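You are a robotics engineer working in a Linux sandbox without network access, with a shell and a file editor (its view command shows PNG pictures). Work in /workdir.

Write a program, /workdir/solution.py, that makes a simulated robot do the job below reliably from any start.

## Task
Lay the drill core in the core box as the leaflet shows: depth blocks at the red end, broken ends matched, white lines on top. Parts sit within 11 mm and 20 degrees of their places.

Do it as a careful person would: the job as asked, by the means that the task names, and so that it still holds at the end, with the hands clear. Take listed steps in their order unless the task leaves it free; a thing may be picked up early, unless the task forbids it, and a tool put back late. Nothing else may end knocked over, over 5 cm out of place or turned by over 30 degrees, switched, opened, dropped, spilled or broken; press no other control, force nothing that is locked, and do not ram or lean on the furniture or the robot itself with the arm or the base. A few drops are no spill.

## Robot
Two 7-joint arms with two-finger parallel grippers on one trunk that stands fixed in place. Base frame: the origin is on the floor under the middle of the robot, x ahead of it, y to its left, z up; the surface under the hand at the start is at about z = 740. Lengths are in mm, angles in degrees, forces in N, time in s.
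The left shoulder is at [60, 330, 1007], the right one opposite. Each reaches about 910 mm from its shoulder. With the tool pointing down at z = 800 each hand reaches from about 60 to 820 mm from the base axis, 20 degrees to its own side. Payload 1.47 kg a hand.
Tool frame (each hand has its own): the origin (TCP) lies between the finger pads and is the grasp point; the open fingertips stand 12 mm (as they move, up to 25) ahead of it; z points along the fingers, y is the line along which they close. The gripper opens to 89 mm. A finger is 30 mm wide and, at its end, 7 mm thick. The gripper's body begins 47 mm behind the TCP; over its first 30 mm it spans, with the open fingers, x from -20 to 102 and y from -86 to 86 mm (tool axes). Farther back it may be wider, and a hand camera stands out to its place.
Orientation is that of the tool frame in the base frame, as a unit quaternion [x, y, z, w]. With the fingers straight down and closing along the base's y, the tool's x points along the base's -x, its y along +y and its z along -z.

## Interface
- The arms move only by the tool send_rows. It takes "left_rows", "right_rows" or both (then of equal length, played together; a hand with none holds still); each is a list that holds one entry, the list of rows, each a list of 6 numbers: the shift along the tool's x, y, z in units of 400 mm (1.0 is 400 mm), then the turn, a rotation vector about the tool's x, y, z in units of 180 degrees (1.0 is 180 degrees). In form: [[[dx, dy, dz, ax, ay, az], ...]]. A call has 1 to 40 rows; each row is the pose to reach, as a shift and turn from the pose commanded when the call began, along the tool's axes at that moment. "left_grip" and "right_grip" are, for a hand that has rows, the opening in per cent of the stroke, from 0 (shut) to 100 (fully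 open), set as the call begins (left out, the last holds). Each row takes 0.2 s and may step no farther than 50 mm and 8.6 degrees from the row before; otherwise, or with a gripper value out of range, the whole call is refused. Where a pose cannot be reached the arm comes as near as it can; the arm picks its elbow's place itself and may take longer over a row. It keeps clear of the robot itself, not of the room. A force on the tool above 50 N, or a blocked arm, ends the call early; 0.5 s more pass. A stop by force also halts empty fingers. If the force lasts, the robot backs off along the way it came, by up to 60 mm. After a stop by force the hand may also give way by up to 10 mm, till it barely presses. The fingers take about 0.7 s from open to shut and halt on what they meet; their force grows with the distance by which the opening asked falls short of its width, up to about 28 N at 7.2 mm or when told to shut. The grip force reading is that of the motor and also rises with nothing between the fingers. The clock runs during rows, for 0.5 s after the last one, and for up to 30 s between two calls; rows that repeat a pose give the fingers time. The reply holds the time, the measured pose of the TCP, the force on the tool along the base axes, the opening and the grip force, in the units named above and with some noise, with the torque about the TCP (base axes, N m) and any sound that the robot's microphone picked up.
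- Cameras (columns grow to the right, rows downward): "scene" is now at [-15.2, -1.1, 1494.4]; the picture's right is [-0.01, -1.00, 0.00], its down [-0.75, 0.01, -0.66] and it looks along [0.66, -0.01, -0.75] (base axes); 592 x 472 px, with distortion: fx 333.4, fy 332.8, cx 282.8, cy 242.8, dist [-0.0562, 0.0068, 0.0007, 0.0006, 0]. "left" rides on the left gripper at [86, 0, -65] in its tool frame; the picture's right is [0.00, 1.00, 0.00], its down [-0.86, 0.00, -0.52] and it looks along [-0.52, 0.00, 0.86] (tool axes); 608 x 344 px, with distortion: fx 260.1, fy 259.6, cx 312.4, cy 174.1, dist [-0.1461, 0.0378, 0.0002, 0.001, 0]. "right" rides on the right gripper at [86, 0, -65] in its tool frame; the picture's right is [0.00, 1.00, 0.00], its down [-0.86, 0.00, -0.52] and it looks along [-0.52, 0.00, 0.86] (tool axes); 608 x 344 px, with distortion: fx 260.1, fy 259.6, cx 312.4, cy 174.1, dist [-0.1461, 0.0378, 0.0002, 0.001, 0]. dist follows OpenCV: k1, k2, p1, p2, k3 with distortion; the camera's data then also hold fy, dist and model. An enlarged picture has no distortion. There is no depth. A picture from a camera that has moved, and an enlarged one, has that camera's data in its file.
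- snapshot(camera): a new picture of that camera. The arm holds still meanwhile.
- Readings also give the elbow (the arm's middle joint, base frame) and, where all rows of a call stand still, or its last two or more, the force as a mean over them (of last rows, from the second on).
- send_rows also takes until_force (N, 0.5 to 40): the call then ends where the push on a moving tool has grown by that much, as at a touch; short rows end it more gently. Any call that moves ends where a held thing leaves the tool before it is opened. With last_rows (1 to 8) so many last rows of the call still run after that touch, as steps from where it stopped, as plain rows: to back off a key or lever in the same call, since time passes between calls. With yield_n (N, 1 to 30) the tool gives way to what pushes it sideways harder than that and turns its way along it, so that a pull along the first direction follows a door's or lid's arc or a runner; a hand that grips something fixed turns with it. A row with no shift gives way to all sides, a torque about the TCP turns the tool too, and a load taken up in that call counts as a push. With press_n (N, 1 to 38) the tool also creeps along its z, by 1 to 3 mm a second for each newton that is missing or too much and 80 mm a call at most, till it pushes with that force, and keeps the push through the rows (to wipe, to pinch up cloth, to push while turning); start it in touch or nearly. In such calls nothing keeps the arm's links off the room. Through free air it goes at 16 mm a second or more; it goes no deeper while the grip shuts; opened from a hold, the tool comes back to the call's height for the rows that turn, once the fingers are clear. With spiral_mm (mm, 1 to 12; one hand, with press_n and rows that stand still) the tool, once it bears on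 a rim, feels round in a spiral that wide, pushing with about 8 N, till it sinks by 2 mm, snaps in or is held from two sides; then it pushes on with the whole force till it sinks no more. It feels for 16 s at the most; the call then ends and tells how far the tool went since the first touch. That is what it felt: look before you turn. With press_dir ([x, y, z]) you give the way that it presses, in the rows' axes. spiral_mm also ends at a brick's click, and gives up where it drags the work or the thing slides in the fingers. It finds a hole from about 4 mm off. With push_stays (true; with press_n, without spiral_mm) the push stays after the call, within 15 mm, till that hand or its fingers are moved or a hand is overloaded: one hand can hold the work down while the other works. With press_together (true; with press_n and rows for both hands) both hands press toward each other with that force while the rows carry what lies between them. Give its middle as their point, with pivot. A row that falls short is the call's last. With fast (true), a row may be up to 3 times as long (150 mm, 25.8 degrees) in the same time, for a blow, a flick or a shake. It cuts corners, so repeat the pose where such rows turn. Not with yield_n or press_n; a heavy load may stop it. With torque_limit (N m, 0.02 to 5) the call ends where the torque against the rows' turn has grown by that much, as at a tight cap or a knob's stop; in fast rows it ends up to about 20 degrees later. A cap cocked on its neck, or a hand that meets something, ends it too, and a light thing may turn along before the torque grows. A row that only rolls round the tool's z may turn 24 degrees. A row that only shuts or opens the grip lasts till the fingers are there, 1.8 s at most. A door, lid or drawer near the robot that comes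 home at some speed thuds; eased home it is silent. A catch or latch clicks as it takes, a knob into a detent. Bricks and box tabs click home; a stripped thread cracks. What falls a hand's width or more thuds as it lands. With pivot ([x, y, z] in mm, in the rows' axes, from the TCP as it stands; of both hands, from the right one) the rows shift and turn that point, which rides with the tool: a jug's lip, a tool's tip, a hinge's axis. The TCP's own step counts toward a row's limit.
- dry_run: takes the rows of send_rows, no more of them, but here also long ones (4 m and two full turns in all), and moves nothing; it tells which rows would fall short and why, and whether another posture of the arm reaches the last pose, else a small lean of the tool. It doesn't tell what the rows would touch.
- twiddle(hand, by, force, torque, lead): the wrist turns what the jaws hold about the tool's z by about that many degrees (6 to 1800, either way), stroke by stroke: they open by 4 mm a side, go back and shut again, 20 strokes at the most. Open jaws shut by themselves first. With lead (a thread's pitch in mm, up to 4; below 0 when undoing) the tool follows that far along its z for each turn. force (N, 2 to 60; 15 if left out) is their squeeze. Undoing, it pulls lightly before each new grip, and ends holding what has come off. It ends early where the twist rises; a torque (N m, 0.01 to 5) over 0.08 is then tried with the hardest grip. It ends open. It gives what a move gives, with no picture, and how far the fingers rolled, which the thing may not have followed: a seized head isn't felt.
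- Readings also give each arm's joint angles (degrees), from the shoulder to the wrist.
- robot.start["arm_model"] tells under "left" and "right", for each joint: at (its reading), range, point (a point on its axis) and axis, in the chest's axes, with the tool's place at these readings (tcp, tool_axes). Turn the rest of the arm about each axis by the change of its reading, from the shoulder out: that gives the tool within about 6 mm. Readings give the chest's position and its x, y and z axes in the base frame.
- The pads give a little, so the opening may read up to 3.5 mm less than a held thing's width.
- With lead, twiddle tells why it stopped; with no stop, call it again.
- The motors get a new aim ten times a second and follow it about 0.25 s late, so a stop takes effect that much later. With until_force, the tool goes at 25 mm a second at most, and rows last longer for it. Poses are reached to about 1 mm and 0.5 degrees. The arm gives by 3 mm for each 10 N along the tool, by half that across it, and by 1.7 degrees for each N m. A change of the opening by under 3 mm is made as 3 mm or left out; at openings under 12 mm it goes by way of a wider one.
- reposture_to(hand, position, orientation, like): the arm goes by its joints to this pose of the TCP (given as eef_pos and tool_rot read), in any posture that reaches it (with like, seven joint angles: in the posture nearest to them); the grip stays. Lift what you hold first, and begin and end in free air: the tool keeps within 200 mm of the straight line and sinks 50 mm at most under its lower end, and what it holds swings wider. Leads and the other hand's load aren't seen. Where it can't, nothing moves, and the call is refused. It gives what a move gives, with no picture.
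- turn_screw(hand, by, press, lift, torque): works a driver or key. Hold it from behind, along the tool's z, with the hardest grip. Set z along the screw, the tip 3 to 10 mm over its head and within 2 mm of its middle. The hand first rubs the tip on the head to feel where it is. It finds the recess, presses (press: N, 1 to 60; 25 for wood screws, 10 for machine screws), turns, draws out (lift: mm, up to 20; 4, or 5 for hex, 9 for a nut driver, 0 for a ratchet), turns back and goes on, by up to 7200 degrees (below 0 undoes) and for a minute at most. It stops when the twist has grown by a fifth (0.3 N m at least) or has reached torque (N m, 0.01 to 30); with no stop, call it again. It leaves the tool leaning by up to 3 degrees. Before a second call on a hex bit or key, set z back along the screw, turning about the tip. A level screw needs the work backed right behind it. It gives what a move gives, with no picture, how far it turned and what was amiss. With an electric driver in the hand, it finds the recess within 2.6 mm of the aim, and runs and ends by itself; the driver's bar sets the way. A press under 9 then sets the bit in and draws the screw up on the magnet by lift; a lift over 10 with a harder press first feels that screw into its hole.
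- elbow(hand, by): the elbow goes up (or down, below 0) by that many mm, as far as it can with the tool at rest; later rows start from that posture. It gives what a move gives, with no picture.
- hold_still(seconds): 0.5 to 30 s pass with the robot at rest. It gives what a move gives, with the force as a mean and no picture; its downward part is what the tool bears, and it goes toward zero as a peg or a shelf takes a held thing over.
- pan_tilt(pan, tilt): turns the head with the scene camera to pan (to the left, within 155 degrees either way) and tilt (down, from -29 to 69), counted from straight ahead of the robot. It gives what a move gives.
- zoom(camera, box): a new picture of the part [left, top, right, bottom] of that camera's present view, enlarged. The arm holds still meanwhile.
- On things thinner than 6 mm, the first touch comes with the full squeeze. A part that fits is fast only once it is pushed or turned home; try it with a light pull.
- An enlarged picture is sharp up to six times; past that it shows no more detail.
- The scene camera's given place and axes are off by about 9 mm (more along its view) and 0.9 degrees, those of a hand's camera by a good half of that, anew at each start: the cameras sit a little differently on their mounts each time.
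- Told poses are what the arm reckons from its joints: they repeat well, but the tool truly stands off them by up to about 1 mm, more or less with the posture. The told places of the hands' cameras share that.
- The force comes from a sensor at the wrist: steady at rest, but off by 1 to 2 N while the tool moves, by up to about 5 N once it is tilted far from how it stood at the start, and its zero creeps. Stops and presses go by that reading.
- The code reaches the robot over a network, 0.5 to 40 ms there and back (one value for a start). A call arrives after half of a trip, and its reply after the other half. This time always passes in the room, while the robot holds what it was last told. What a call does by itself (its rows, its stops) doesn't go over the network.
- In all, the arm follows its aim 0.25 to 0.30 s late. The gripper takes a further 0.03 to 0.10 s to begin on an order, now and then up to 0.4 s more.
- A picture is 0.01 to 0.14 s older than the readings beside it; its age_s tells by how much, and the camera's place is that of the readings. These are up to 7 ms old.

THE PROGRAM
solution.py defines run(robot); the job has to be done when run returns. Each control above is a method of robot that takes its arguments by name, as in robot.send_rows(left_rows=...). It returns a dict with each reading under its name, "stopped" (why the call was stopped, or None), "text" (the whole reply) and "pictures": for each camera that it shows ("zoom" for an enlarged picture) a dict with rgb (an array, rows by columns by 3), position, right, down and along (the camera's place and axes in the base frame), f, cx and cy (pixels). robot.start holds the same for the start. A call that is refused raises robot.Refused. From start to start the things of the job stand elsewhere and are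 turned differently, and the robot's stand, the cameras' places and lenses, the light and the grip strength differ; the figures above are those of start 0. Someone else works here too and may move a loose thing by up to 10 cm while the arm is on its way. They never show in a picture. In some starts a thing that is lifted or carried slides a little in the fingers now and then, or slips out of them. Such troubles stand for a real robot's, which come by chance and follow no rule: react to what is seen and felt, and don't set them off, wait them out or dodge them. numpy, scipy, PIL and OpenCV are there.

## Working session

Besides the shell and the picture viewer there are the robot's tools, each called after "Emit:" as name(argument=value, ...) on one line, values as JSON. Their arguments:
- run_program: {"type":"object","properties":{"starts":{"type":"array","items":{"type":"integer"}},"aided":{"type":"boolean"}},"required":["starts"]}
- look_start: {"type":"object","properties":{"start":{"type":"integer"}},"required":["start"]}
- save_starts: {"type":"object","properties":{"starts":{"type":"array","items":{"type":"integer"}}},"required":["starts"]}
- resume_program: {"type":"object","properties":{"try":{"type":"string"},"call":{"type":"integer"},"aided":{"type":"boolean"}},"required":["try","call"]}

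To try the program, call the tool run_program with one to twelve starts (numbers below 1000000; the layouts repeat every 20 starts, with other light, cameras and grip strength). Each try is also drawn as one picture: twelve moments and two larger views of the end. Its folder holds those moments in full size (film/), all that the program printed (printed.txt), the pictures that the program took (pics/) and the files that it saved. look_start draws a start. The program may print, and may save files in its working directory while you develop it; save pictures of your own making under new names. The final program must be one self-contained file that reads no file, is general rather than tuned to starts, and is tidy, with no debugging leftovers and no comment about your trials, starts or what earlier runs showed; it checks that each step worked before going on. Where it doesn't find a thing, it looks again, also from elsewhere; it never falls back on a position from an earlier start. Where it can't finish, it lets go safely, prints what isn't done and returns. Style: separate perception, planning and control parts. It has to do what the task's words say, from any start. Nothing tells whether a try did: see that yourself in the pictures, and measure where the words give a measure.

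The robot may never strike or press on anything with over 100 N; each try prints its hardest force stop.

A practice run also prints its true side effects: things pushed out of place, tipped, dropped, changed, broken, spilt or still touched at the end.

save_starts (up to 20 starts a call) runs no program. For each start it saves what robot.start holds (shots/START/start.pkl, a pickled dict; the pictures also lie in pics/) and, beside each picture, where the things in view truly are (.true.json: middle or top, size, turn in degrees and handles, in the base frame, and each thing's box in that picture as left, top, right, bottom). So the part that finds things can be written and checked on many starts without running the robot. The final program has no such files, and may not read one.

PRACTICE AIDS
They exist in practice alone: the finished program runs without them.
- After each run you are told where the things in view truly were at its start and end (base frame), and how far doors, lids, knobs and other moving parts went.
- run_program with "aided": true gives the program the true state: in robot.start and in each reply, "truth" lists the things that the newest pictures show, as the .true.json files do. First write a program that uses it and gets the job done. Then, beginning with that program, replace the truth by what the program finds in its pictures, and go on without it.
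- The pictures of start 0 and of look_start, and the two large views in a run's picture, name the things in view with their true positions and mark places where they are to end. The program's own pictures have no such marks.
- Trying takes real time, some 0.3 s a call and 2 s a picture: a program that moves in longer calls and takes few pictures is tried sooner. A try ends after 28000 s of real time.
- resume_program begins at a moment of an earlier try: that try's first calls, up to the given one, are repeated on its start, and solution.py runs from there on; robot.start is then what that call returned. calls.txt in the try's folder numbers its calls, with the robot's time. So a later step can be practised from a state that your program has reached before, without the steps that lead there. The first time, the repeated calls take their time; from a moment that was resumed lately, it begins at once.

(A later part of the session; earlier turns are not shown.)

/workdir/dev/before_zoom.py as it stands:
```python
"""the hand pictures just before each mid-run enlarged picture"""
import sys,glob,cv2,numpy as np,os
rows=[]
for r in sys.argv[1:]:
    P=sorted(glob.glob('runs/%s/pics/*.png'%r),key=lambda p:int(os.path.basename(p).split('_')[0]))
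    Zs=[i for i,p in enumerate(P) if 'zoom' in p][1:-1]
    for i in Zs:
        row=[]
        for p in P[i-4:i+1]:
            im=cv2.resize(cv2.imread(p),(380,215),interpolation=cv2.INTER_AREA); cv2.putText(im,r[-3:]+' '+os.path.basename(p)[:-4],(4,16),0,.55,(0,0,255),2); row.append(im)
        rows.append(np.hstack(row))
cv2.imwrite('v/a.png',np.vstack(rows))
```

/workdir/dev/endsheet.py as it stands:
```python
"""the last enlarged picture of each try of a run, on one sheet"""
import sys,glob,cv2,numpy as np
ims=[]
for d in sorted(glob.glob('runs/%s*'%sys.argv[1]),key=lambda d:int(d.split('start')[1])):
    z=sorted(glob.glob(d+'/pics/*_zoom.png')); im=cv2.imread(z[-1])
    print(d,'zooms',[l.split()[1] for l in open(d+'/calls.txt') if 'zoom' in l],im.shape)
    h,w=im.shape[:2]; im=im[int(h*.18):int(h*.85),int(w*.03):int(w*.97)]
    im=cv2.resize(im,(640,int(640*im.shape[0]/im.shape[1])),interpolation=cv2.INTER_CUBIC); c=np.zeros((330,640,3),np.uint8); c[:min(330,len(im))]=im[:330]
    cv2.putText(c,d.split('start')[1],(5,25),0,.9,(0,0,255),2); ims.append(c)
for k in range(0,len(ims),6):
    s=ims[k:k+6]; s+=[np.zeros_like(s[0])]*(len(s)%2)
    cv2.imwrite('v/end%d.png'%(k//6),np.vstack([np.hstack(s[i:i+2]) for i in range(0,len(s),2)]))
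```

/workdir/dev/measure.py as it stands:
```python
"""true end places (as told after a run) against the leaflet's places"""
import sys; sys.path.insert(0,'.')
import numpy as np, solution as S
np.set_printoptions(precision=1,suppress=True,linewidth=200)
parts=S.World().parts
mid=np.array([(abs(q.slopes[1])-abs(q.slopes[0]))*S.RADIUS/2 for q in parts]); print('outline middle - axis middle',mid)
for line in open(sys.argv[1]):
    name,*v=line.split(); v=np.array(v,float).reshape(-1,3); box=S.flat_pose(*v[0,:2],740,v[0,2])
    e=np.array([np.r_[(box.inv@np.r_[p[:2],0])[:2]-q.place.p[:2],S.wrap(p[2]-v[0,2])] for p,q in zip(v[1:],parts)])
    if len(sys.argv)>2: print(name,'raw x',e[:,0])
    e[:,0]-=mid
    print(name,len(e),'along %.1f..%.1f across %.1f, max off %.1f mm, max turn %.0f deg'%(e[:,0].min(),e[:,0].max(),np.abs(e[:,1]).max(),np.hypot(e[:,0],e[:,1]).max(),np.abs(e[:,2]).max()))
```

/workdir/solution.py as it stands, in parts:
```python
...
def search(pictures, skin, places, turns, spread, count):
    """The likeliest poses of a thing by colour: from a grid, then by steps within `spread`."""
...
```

```bash
cd /workdir && cmp solution.py v/solution_final_b.py && cmp solution.py runs/024_start121/solution.py && echo "solution.py is the file that ran" ; cat > v/ends024.txt <<'E'
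110 584 -14 -86 634 143 -85 638 95 -85 643 25 -85 649 -61 -85 655 -128 -86 572 138 -85 577 80 -85 581 16 -86 588 -63 -86 594 -140 -86 512 134 -86 515 84 -86 519 7 -86 525 -58 -86 531 -132 -85
111 620 0 -90 682 152 -90 683 104 -90 683 33 -90 682 -53 -90 682 -119 -90 621 151 -90 621 93 -90 621 30 -90 621 -49 -90 620 -126 -90 558 152 -90 558 102 -90 558 28 -90 559 -39 -89 559 -113 -91
112 614 11 -85 662 168 -85 667 120 -84 673 48 -85 681 -36 -85 687 -103 -85 600 163 -85 606 104 -85 610 40 -85 619 -38 -84 626 -115 -85 539 156 -85 544 107 -85 550 33 -84 555 -34 -85 563 -108 -84
113 634 -10 -93 705 138 -93 702 90 -92 698 20 -93 693 -65 -93 690 -132 -93 642 142 -94 639 84 -94 636 21 -93 631 -59 -94 628 -136 -93 582 145 -93 578 95 -93 574 21 -93 571 -46 -93 566 -119 -93
114 635 2 -88 692 156 -87 693 108 -87 696 38 -88 698 -50 -88 701 -116 -88 629 154 -88 631 94 -89 633 31 -88 636 -48 -87 639 -125 -88 568 152 -88 570 102 -88 571 28 -88 574 -38 -88 577 -112 -88
115 612 -1 -88 669 152 -88 671 105 -88 673 35 -88 677 -50 -88 679 -117 -88 606 151 -89 609 93 -89 611 30 -88 615 -49 -88 617 -126 -88 545 149 -88 547 100 -88 550 26 -89 551 -41 -88 555 -116 -88
116 620 0 -90 682 151 -90 683 103 -89 683 32 -90 683 -53 -90 682 -119 -90 620 152 -90 620 94 -90 620 30 -90 620 -49 -90 620 -126 -90 559 152 -90 559 102 -90 558 28 -90 558 -39 -90 559 -113 -89
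117 605 -8 -89 665 144 -89 666 96 -88 666 25 -89 667 -60 -89 668 -126 -89 604 143 -89 605 85 -89 605 21 -89 605 -57 -89 606 -134 -89 542 144 -89 542 94 -89 543 20 -89 543 -47 -89 545 -122 -89
118 665 16 -92 734 165 -92 731 116 -92 728 45 -93 725 -41 -93 722 -108 -93 671 168 -92 669 109 -92 666 46 -92 664 -36 -93 660 -110 -93 610 171 -92 607 121 -92 603 46 -92 602 -20 -92 599 -94 -92
119 620 0 -90 683 150 -90 682 102 -90 683 32 -90 682 -53 -91 682 -119 -90 621 153 -90 620 94 -89 620 31 -89 620 -48 -90 620 -127 -90 558 153 -90 559 104 -90 559 30 -90 559 -38 -90 559 -113 -91
120 618 -37 -103 713 98 -103 701 51 -103 686 -18 -102 667 -101 -103 652 -165 -103 652 112 -103 639 55 -103 625 -6 -103 607 -85 -103 590 -159 -103 592 126 -103 581 77 -103 563 4 -104 550 -60 -103 533 -132 -103
121 665 2 -89 726 156 -89 726 107 -89 727 36 -89 728 -50 -89 729 -115 -89 664 154 -89 664 95 -89 665 32 -89 667 -46 -89 668 -124 -89 600 153 -89 602 103 -89 603 28 -89 604 -39 -89 606 -113 -89
E
python dev/measure.py v/ends024.txt; python dev/endsheet.py 024
```

```text
solution.py is the file that ran
outline middle - axis middle [ 0.   4.  -1.7  3.5 -5.8  0.   4.8 -2.9  1.3 -3.2  0.   2.8  2.8 -1.2 -4.4]
110 15 along -4.1..0.4 across 1.7, max off 4.2 mm, max turn 1 deg
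111 15 along -3.1..1.0 across 1.5, max off 3.2 mm, max turn 1 deg
112 15 along -2.8..1.0 across 1.5, max off 2.9 mm, max turn 1 deg
113 15 along -3.5..0.5 across 2.5, max off 3.5 mm, max turn 1 deg
114 15 along -3.6..0.3 across 1.4, max off 3.6 mm, max turn 1 deg
115 15 along -4.1..1.1 across 1.5, max off 4.2 mm, max turn 1 deg
116 15 along -3.1..1.0 across 1.5, max off 3.1 mm, max turn 1 deg
117 15 along -3.6..1.1 across 2.2, max off 3.6 mm, max turn 1 deg
118 15 along -3.3..2.0 across 2.1, max off 3.4 mm, max turn 1 deg
119 15 along -4.1..2.0 across 1.5, max off 4.4 mm, max turn 1 deg
120 15 along -4.0..-0.8 across 1.4, max off 4.0 mm, max turn 1 deg
121 15 along -4.0..0.0 across 1.7, max off 4.2 mm, max turn 0 deg
runs/024_start110 zooms ['61.3', '551.8'] (476, 592, 3)
runs/024_start111 zooms ['66.0', '334.0', '591.1'] (476, 592, 3)
runs/024_start112 zooms ['65.3', '340.8', '587.7'] (476, 592, 3)
runs/024_start113 zooms ['60.4', '578.0'] (476, 592, 3)
runs/024_start114 zooms ['61.1', '124.3', '253.4', '714.0', '912.2'] (476, 592, 3)
runs/024_start115 zooms ['60.1', '556.7'] (476, 592, 3)
runs/024_start116 zooms ['60.0', '503.4'] (476, 592, 3)
runs/024_start117 zooms ['64.8', '578.1'] (476, 592, 3)
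runs/024_start118 zooms ['65.6', '375.5', '645.7'] (476, 592, 3)
runs/024_start119 zooms ['60.6', '561.7'] (476, 592, 3)
runs/024_start120 zooms ['61.3', '580.9'] (476, 592, 3)
runs/024_start121 zooms ['66.4', '242.8', '417.7', '686.1', '714.2'] (476, 592, 3)
```

View /workdir/v/end0.png

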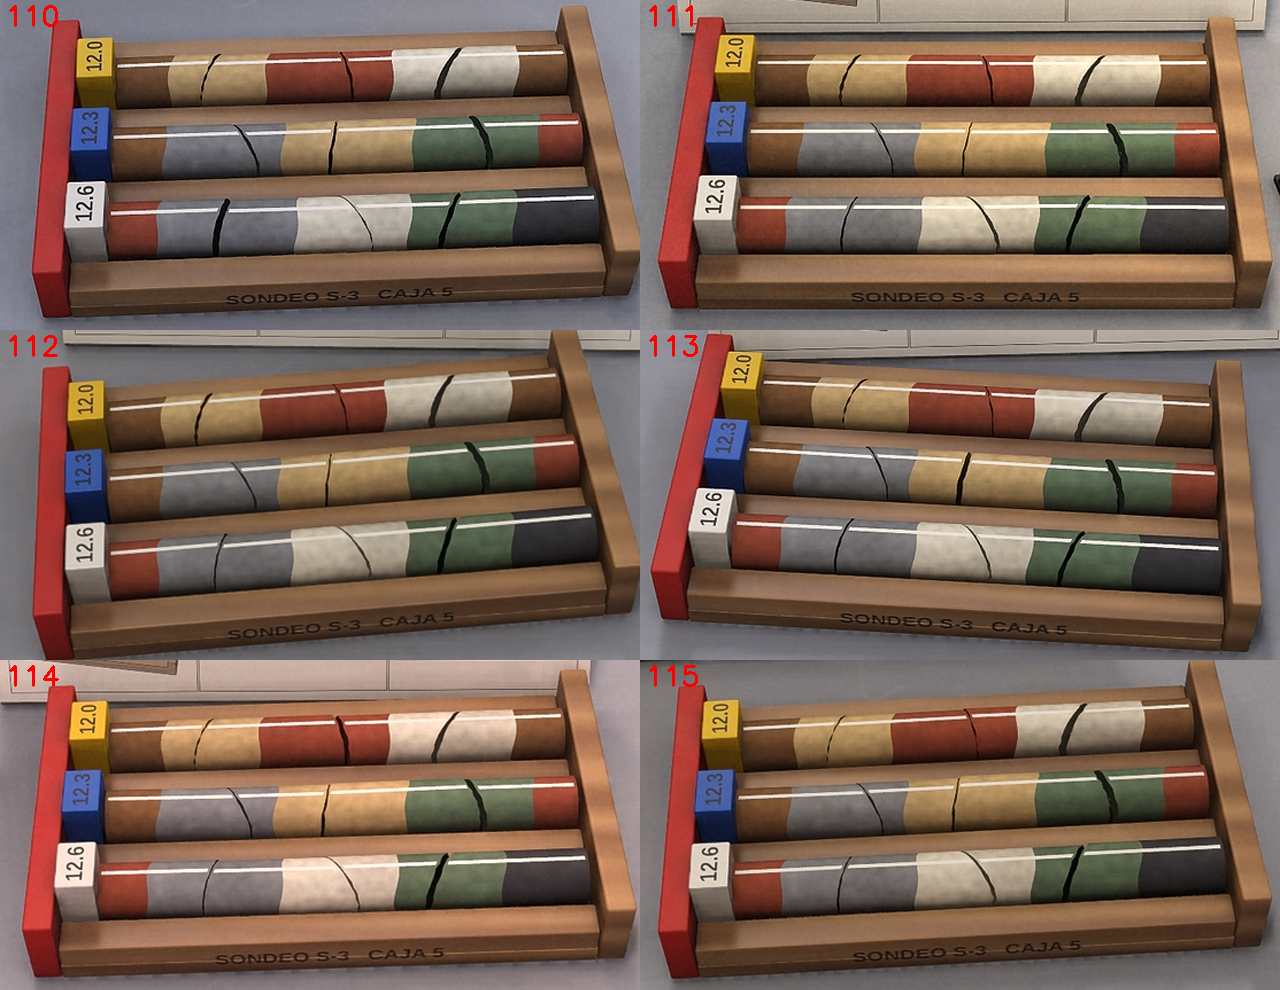

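View /workdir/v/end1.png

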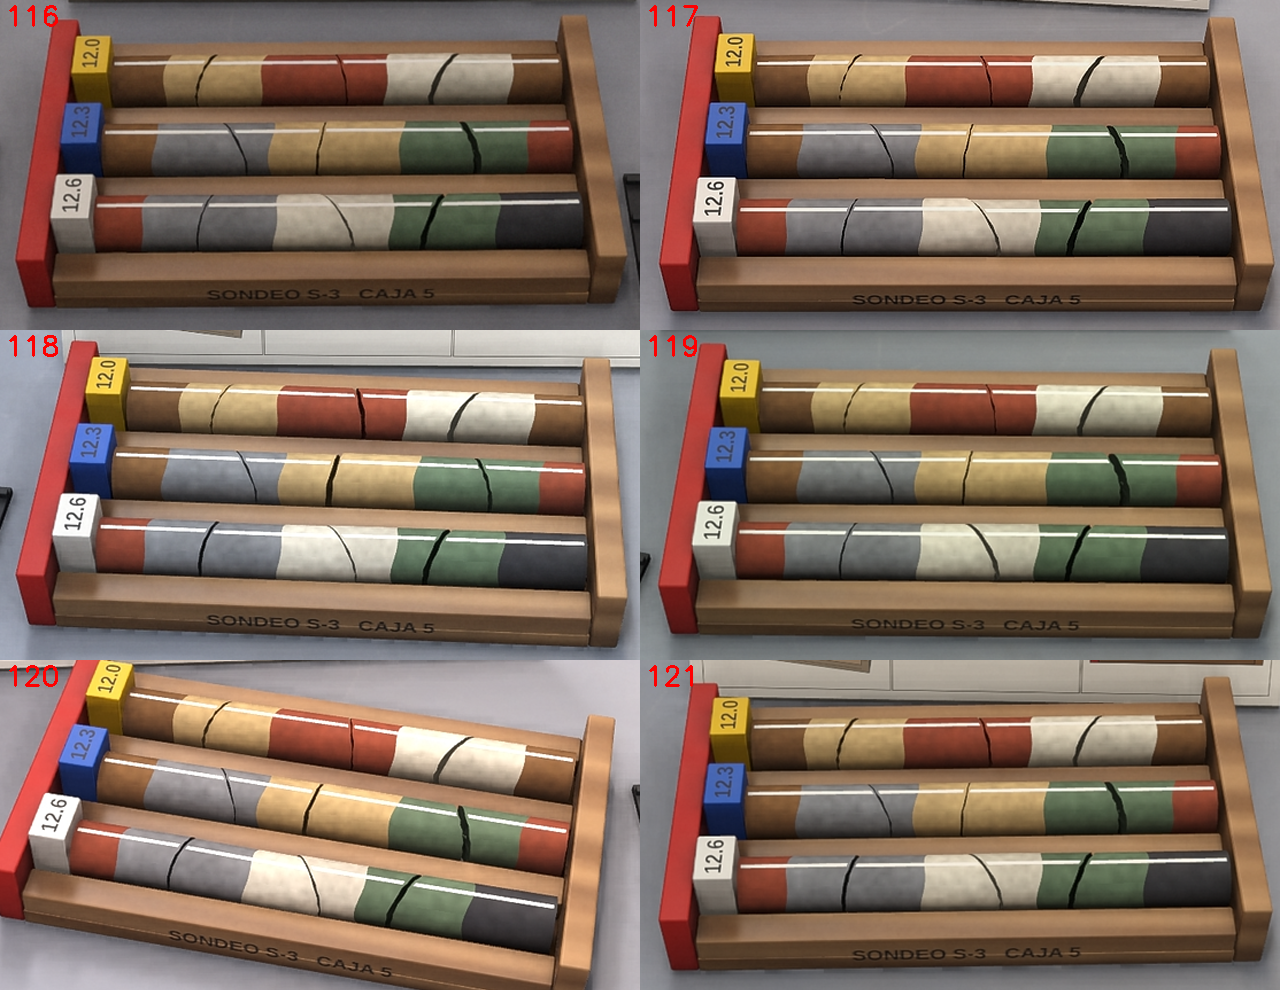

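```bash
cd /workdir && python dev/before_zoom.py 024_start111 024_start112 024_start118 024_start121 && cp v/a.png v/b.png && python dev/before_zoom.py 024_start114
```

```text
(no output)
```

View /workdir/v/b.png

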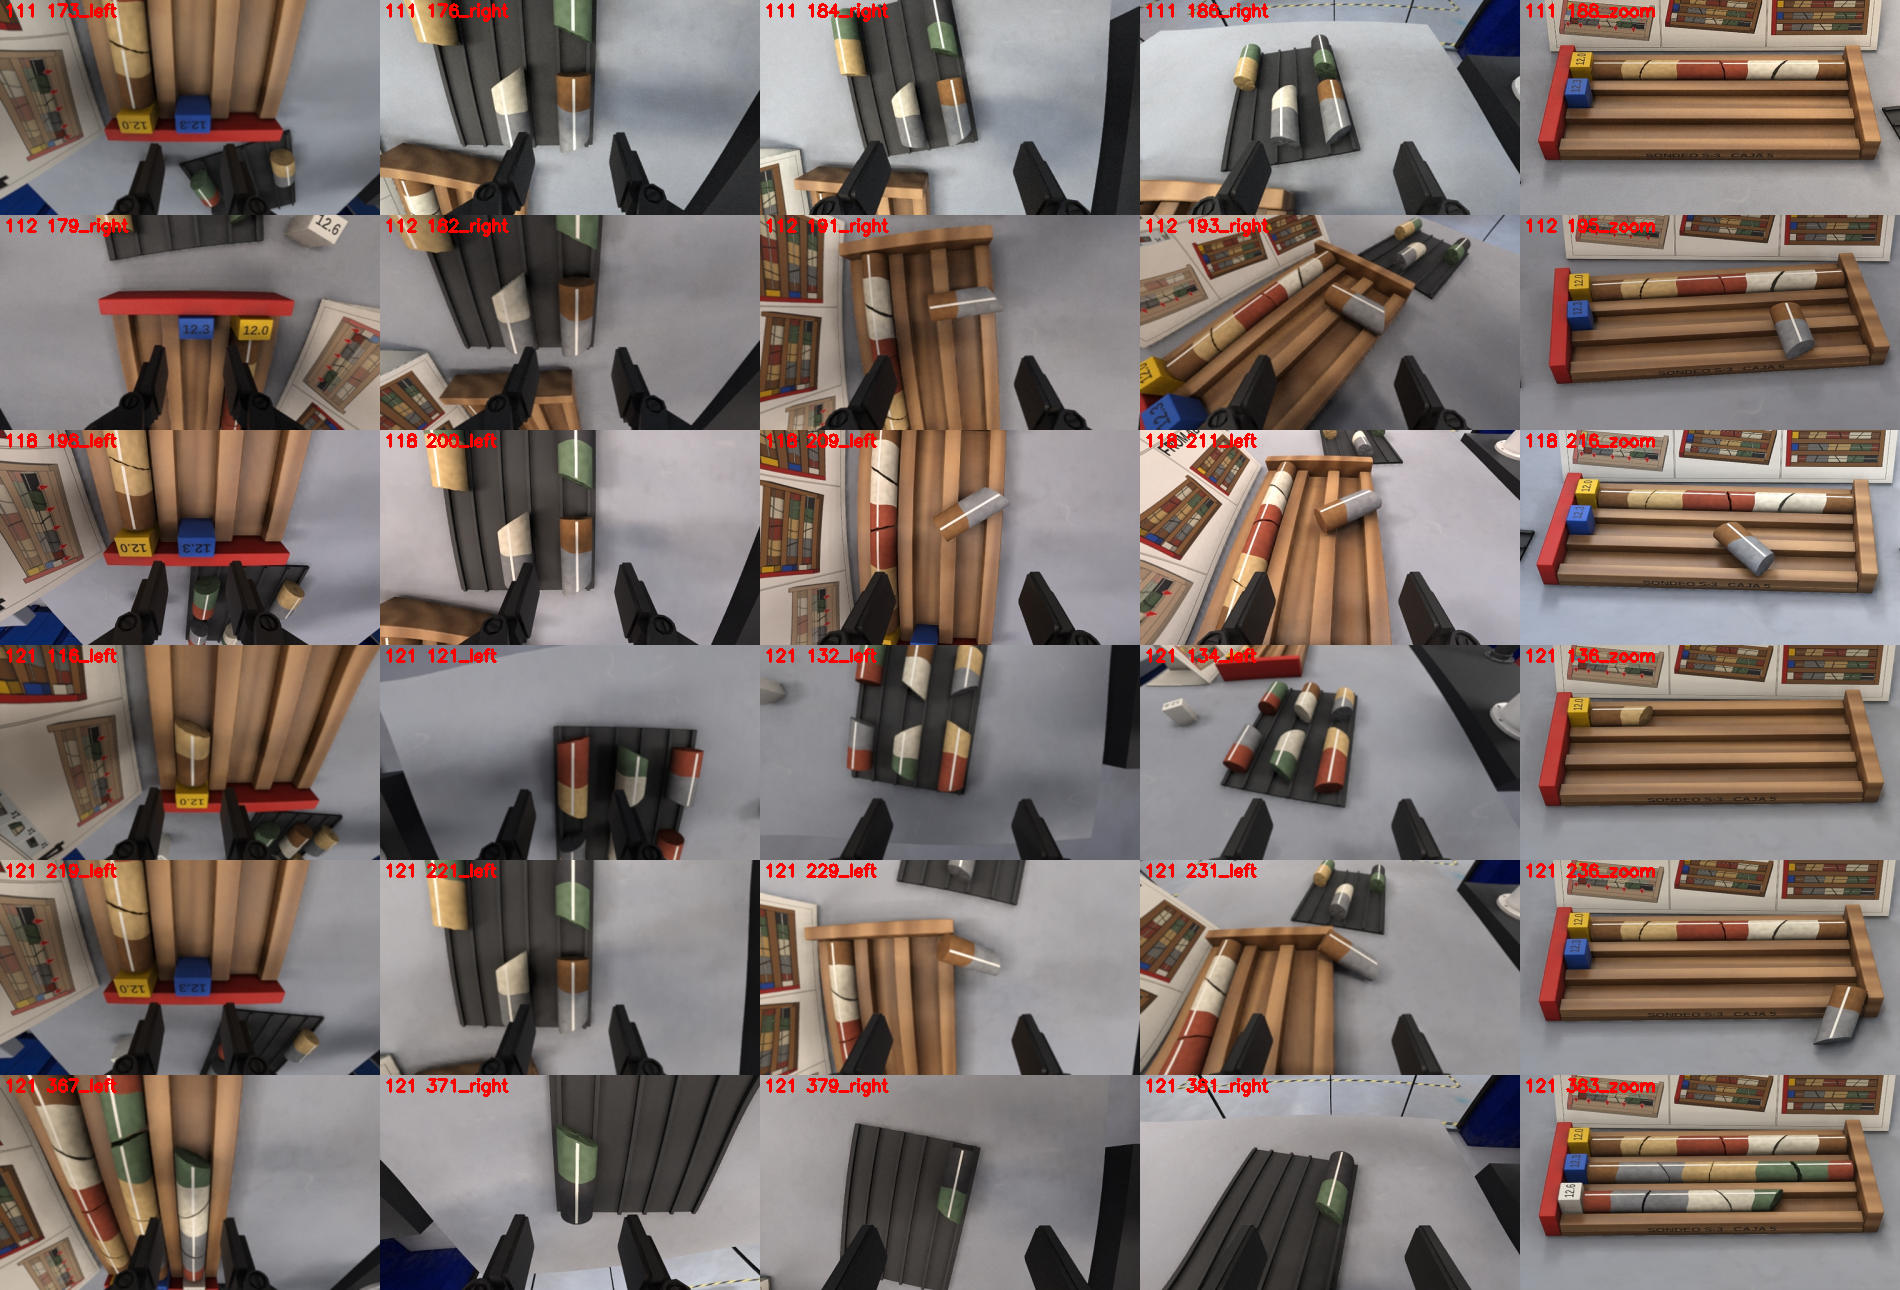

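View /workdir/v/a.png

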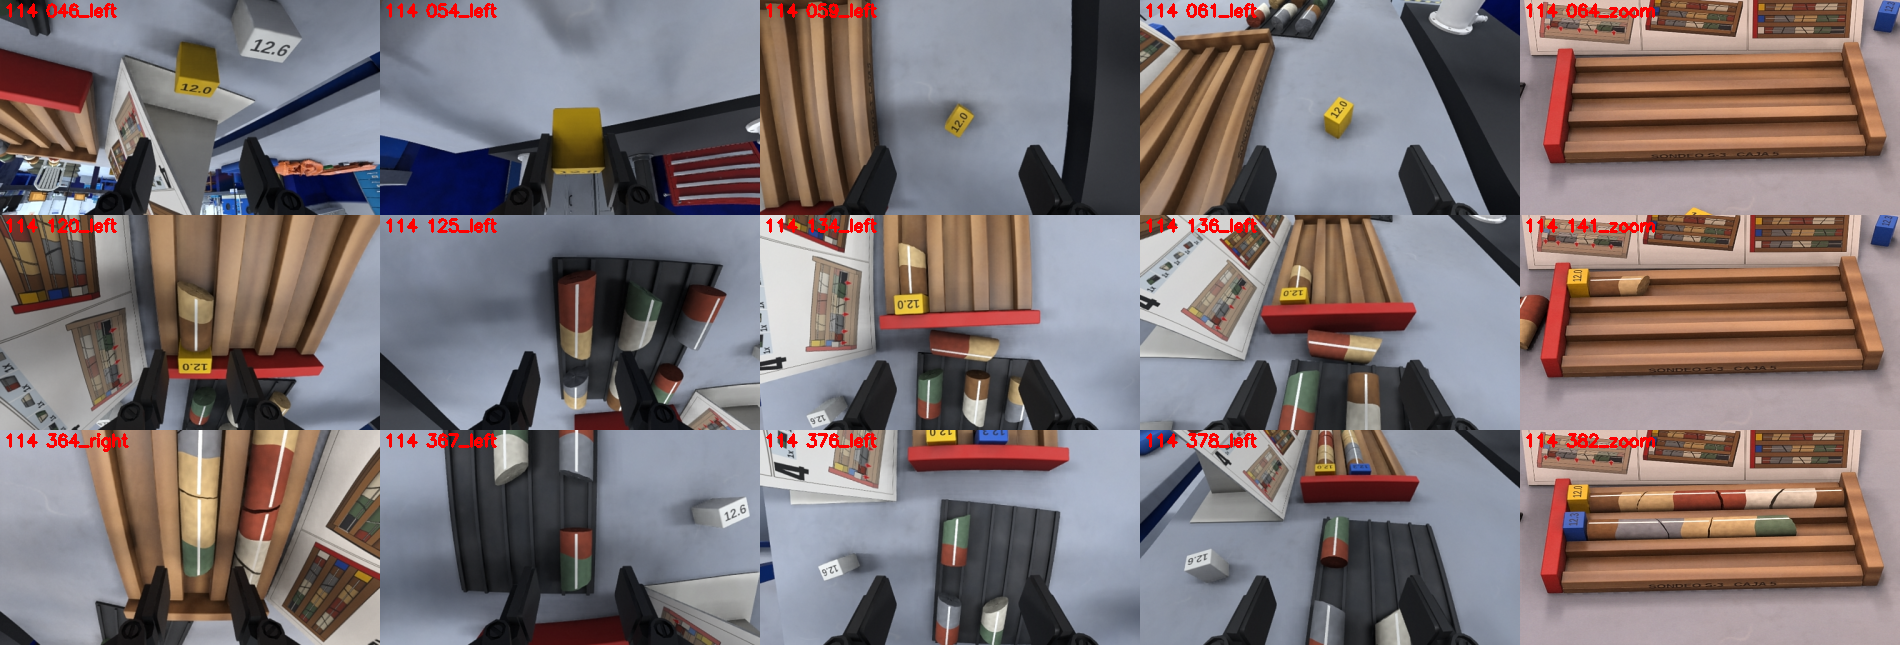

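```bash
cd /workdir && python - <<'E'
import glob,re,collections,numpy as np
held=collections.defaultdict(list); lost=collections.Counter(); picks=collections.Counter(); plans=collections.defaultdict(collections.Counter)
for d in glob.glob('runs/02[12]_*'):
    cur=None; inj=False
    for l in open(d+'/out.txt'):
        m=re.search(r'plan_pick (\S+) piece -> T\(\d+ \w+ \[\s*\S+\s+(\S+)\s+(\S+?)\s*\] (w\S+) .*final',l)
        if m: plans[m[1]][(round(float(m[2])),m[4])]+=1
        m=re.search(r'\] pick \w+ (\S+) (piece|block)',l)
        if m: cur=m[1]; picks[cur]+=1; first=True; inj=False
        elif 'INJECT' in l: inj=True
        elif cur and 'track_held [' in l and first:
            held[cur].append(np.array(re.search(r'track_held \[(.*?)\]',l)[1].split(),float)); first=False
        elif cur and 'set_aside' in l and not inj: lost[cur]+=1; cur=None
for k in picks: print('%-12s picks %2d lost %d  median shift in hand %.1f mm  usual grasp %s'%(k,picks[k],lost[k],np.median(np.linalg.norm(held[k],axis=1)),plans[k].most_common(1)))
import cv2,os
P=sorted(glob.glob('runs/024_start114/pics/*.png'),key=lambda p:int(os.path.basename(p).split('_')[0]))
P=[p for p in P if 141<int(os.path.basename(p).split('_')[0])<300]; P=[P[i] for i in np.linspace(0,len(P)-1,20).astype(int)]
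ims=[]
for p in P:
    im=cv2.resize(cv2.imread(p),(340,192),interpolation=cv2.INTER_AREA); cv2.putText(im,os.path.basename(p)[:-4],(4,16),0,.55,(0,0,255),2); ims.append(im)
cv2.imwrite('v/a.png',np.vstack([np.hstack(ims[i:i+5]) for i in range(0,20,5)]))
E
echo; python -m pyflakes solution.py 2>&1 | head -5; grep -n -i -E "truth|open\(|pickle|debug|trial|earlier run|start [0-9]|TODO|imwrite|np\.load" solution.py; grep -n "^import\|^from\|^# [A-Z].*" solution.py | head -40
```

```text
yellow       picks 44 lost 3  median shift in hand 1.2 mm  usual grasp []
brown-tan    picks 35 lost 1  median shift in hand 1.1 mm  usual grasp [((28, 'w35/57'), 11)]
tan-red      picks 26 lost 1  median shift in hand 1.9 mm  usual grasp [((0, 'w35/57'), 17)]
red-cream    picks 27 lost 1  median shift in hand 0.9 mm  usual grasp [((0, 'w35/57'), 20)]
cream-brown  picks 43 lost 6  median shift in hand 1.1 mm  usual grasp [((0, 'w35/57'), 11)]
blue         picks 43 lost 0  median shift in hand 0.8 mm  usual grasp []
brown-grey   picks 23 lost 0  median shift in hand 1.1 mm  usual grasp [((0, 'w35/57'), 13)]
grey-tan     picks 24 lost 2  median shift in hand 1.4 mm  usual grasp [((0, 'w35/57'), 24)]
tan-green    picks 23 lost 2  median shift in hand 0.9 mm  usual grasp [((0, 'w35/57'), 22)]
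green-red    picks 20 lost 0  median shift in hand 1.8 mm  usual grasp [((10, 'w35/57'), 13)]
white        picks 31 lost 1  median shift in hand 1.1 mm  usual grasp []
red-grey     picks 24 lost 2  median shift in hand 1.7 mm  usual grasp [((0, 'w35/57'), 22)]
grey-cream   picks 22 lost 1  median shift in hand 0.9 mm  usual grasp [((0, 'w35/57'), 22)]
cream-green  picks 27 lost 3  median shift in hand 1.6 mm  usual grasp [((0, 'w35/57'), 23)]
green-black  picks 22 lost 1  median shift in hand 0.8 mm  usual grasp [((0, 'w35/57'), 21)]

python3.13: No module named pyflakes
6:import functools
7:import itertools
8:from collections import namedtuple
10:import cv2
11:import numpy as np
12:from scipy.ndimage import gaussian_filter1d
13:from scipy.spatial.transform import Rotation
16:# The things of the job
20:# Box frame: origin on the table under its middle, x from the red end along the channels.
32:# Colours as log(red / green) and log(green / blue) against the table's grey, and log brightness:
52:# The leaflet, row by row from the red end: the block's colour and label, then the pieces.
53:# A piece is its two colours, its length along the axis, the slopes dx/dy of its two ends,
110:# Geometry
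269:# The hand.  Its heading is the way from the fingers to the camera, its tilt lifts the camera
298:# Perception: pictures, and the fit of a thing's outline to their edges
352:# Points on a thing's edges, in its frame.  Going `inward` over the edge the picture's colour
536:# Perception: the search for things by their colours
589:# A patch of one colour on a thing: points on it and points just beside it, with their normals.
590:# Points on it count where they face the camera, those beside it where they lie past its flank.
821:# Perception: calibration, and a closer look at things whose pose is roughly known
918:# Planning: reach, clearance and paths
1059:# Planning: grasps and where to take a part
1061:# A grasp is the tool's pose in the part's frame.  The hand comes down `aside` of it.
1327:# Control
1432:# The job
```

View /workdir/v/a.png

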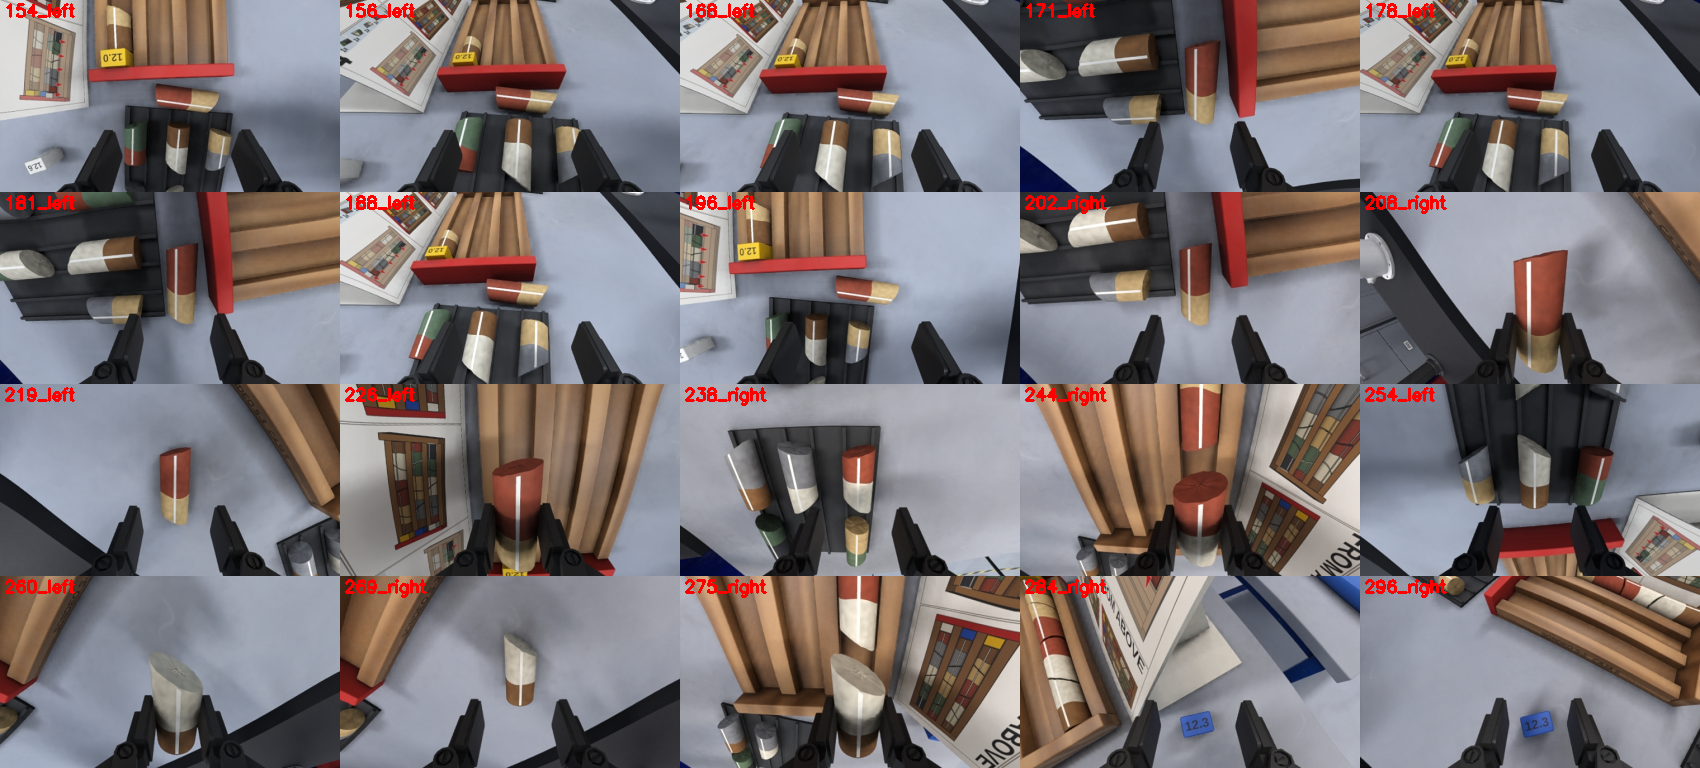

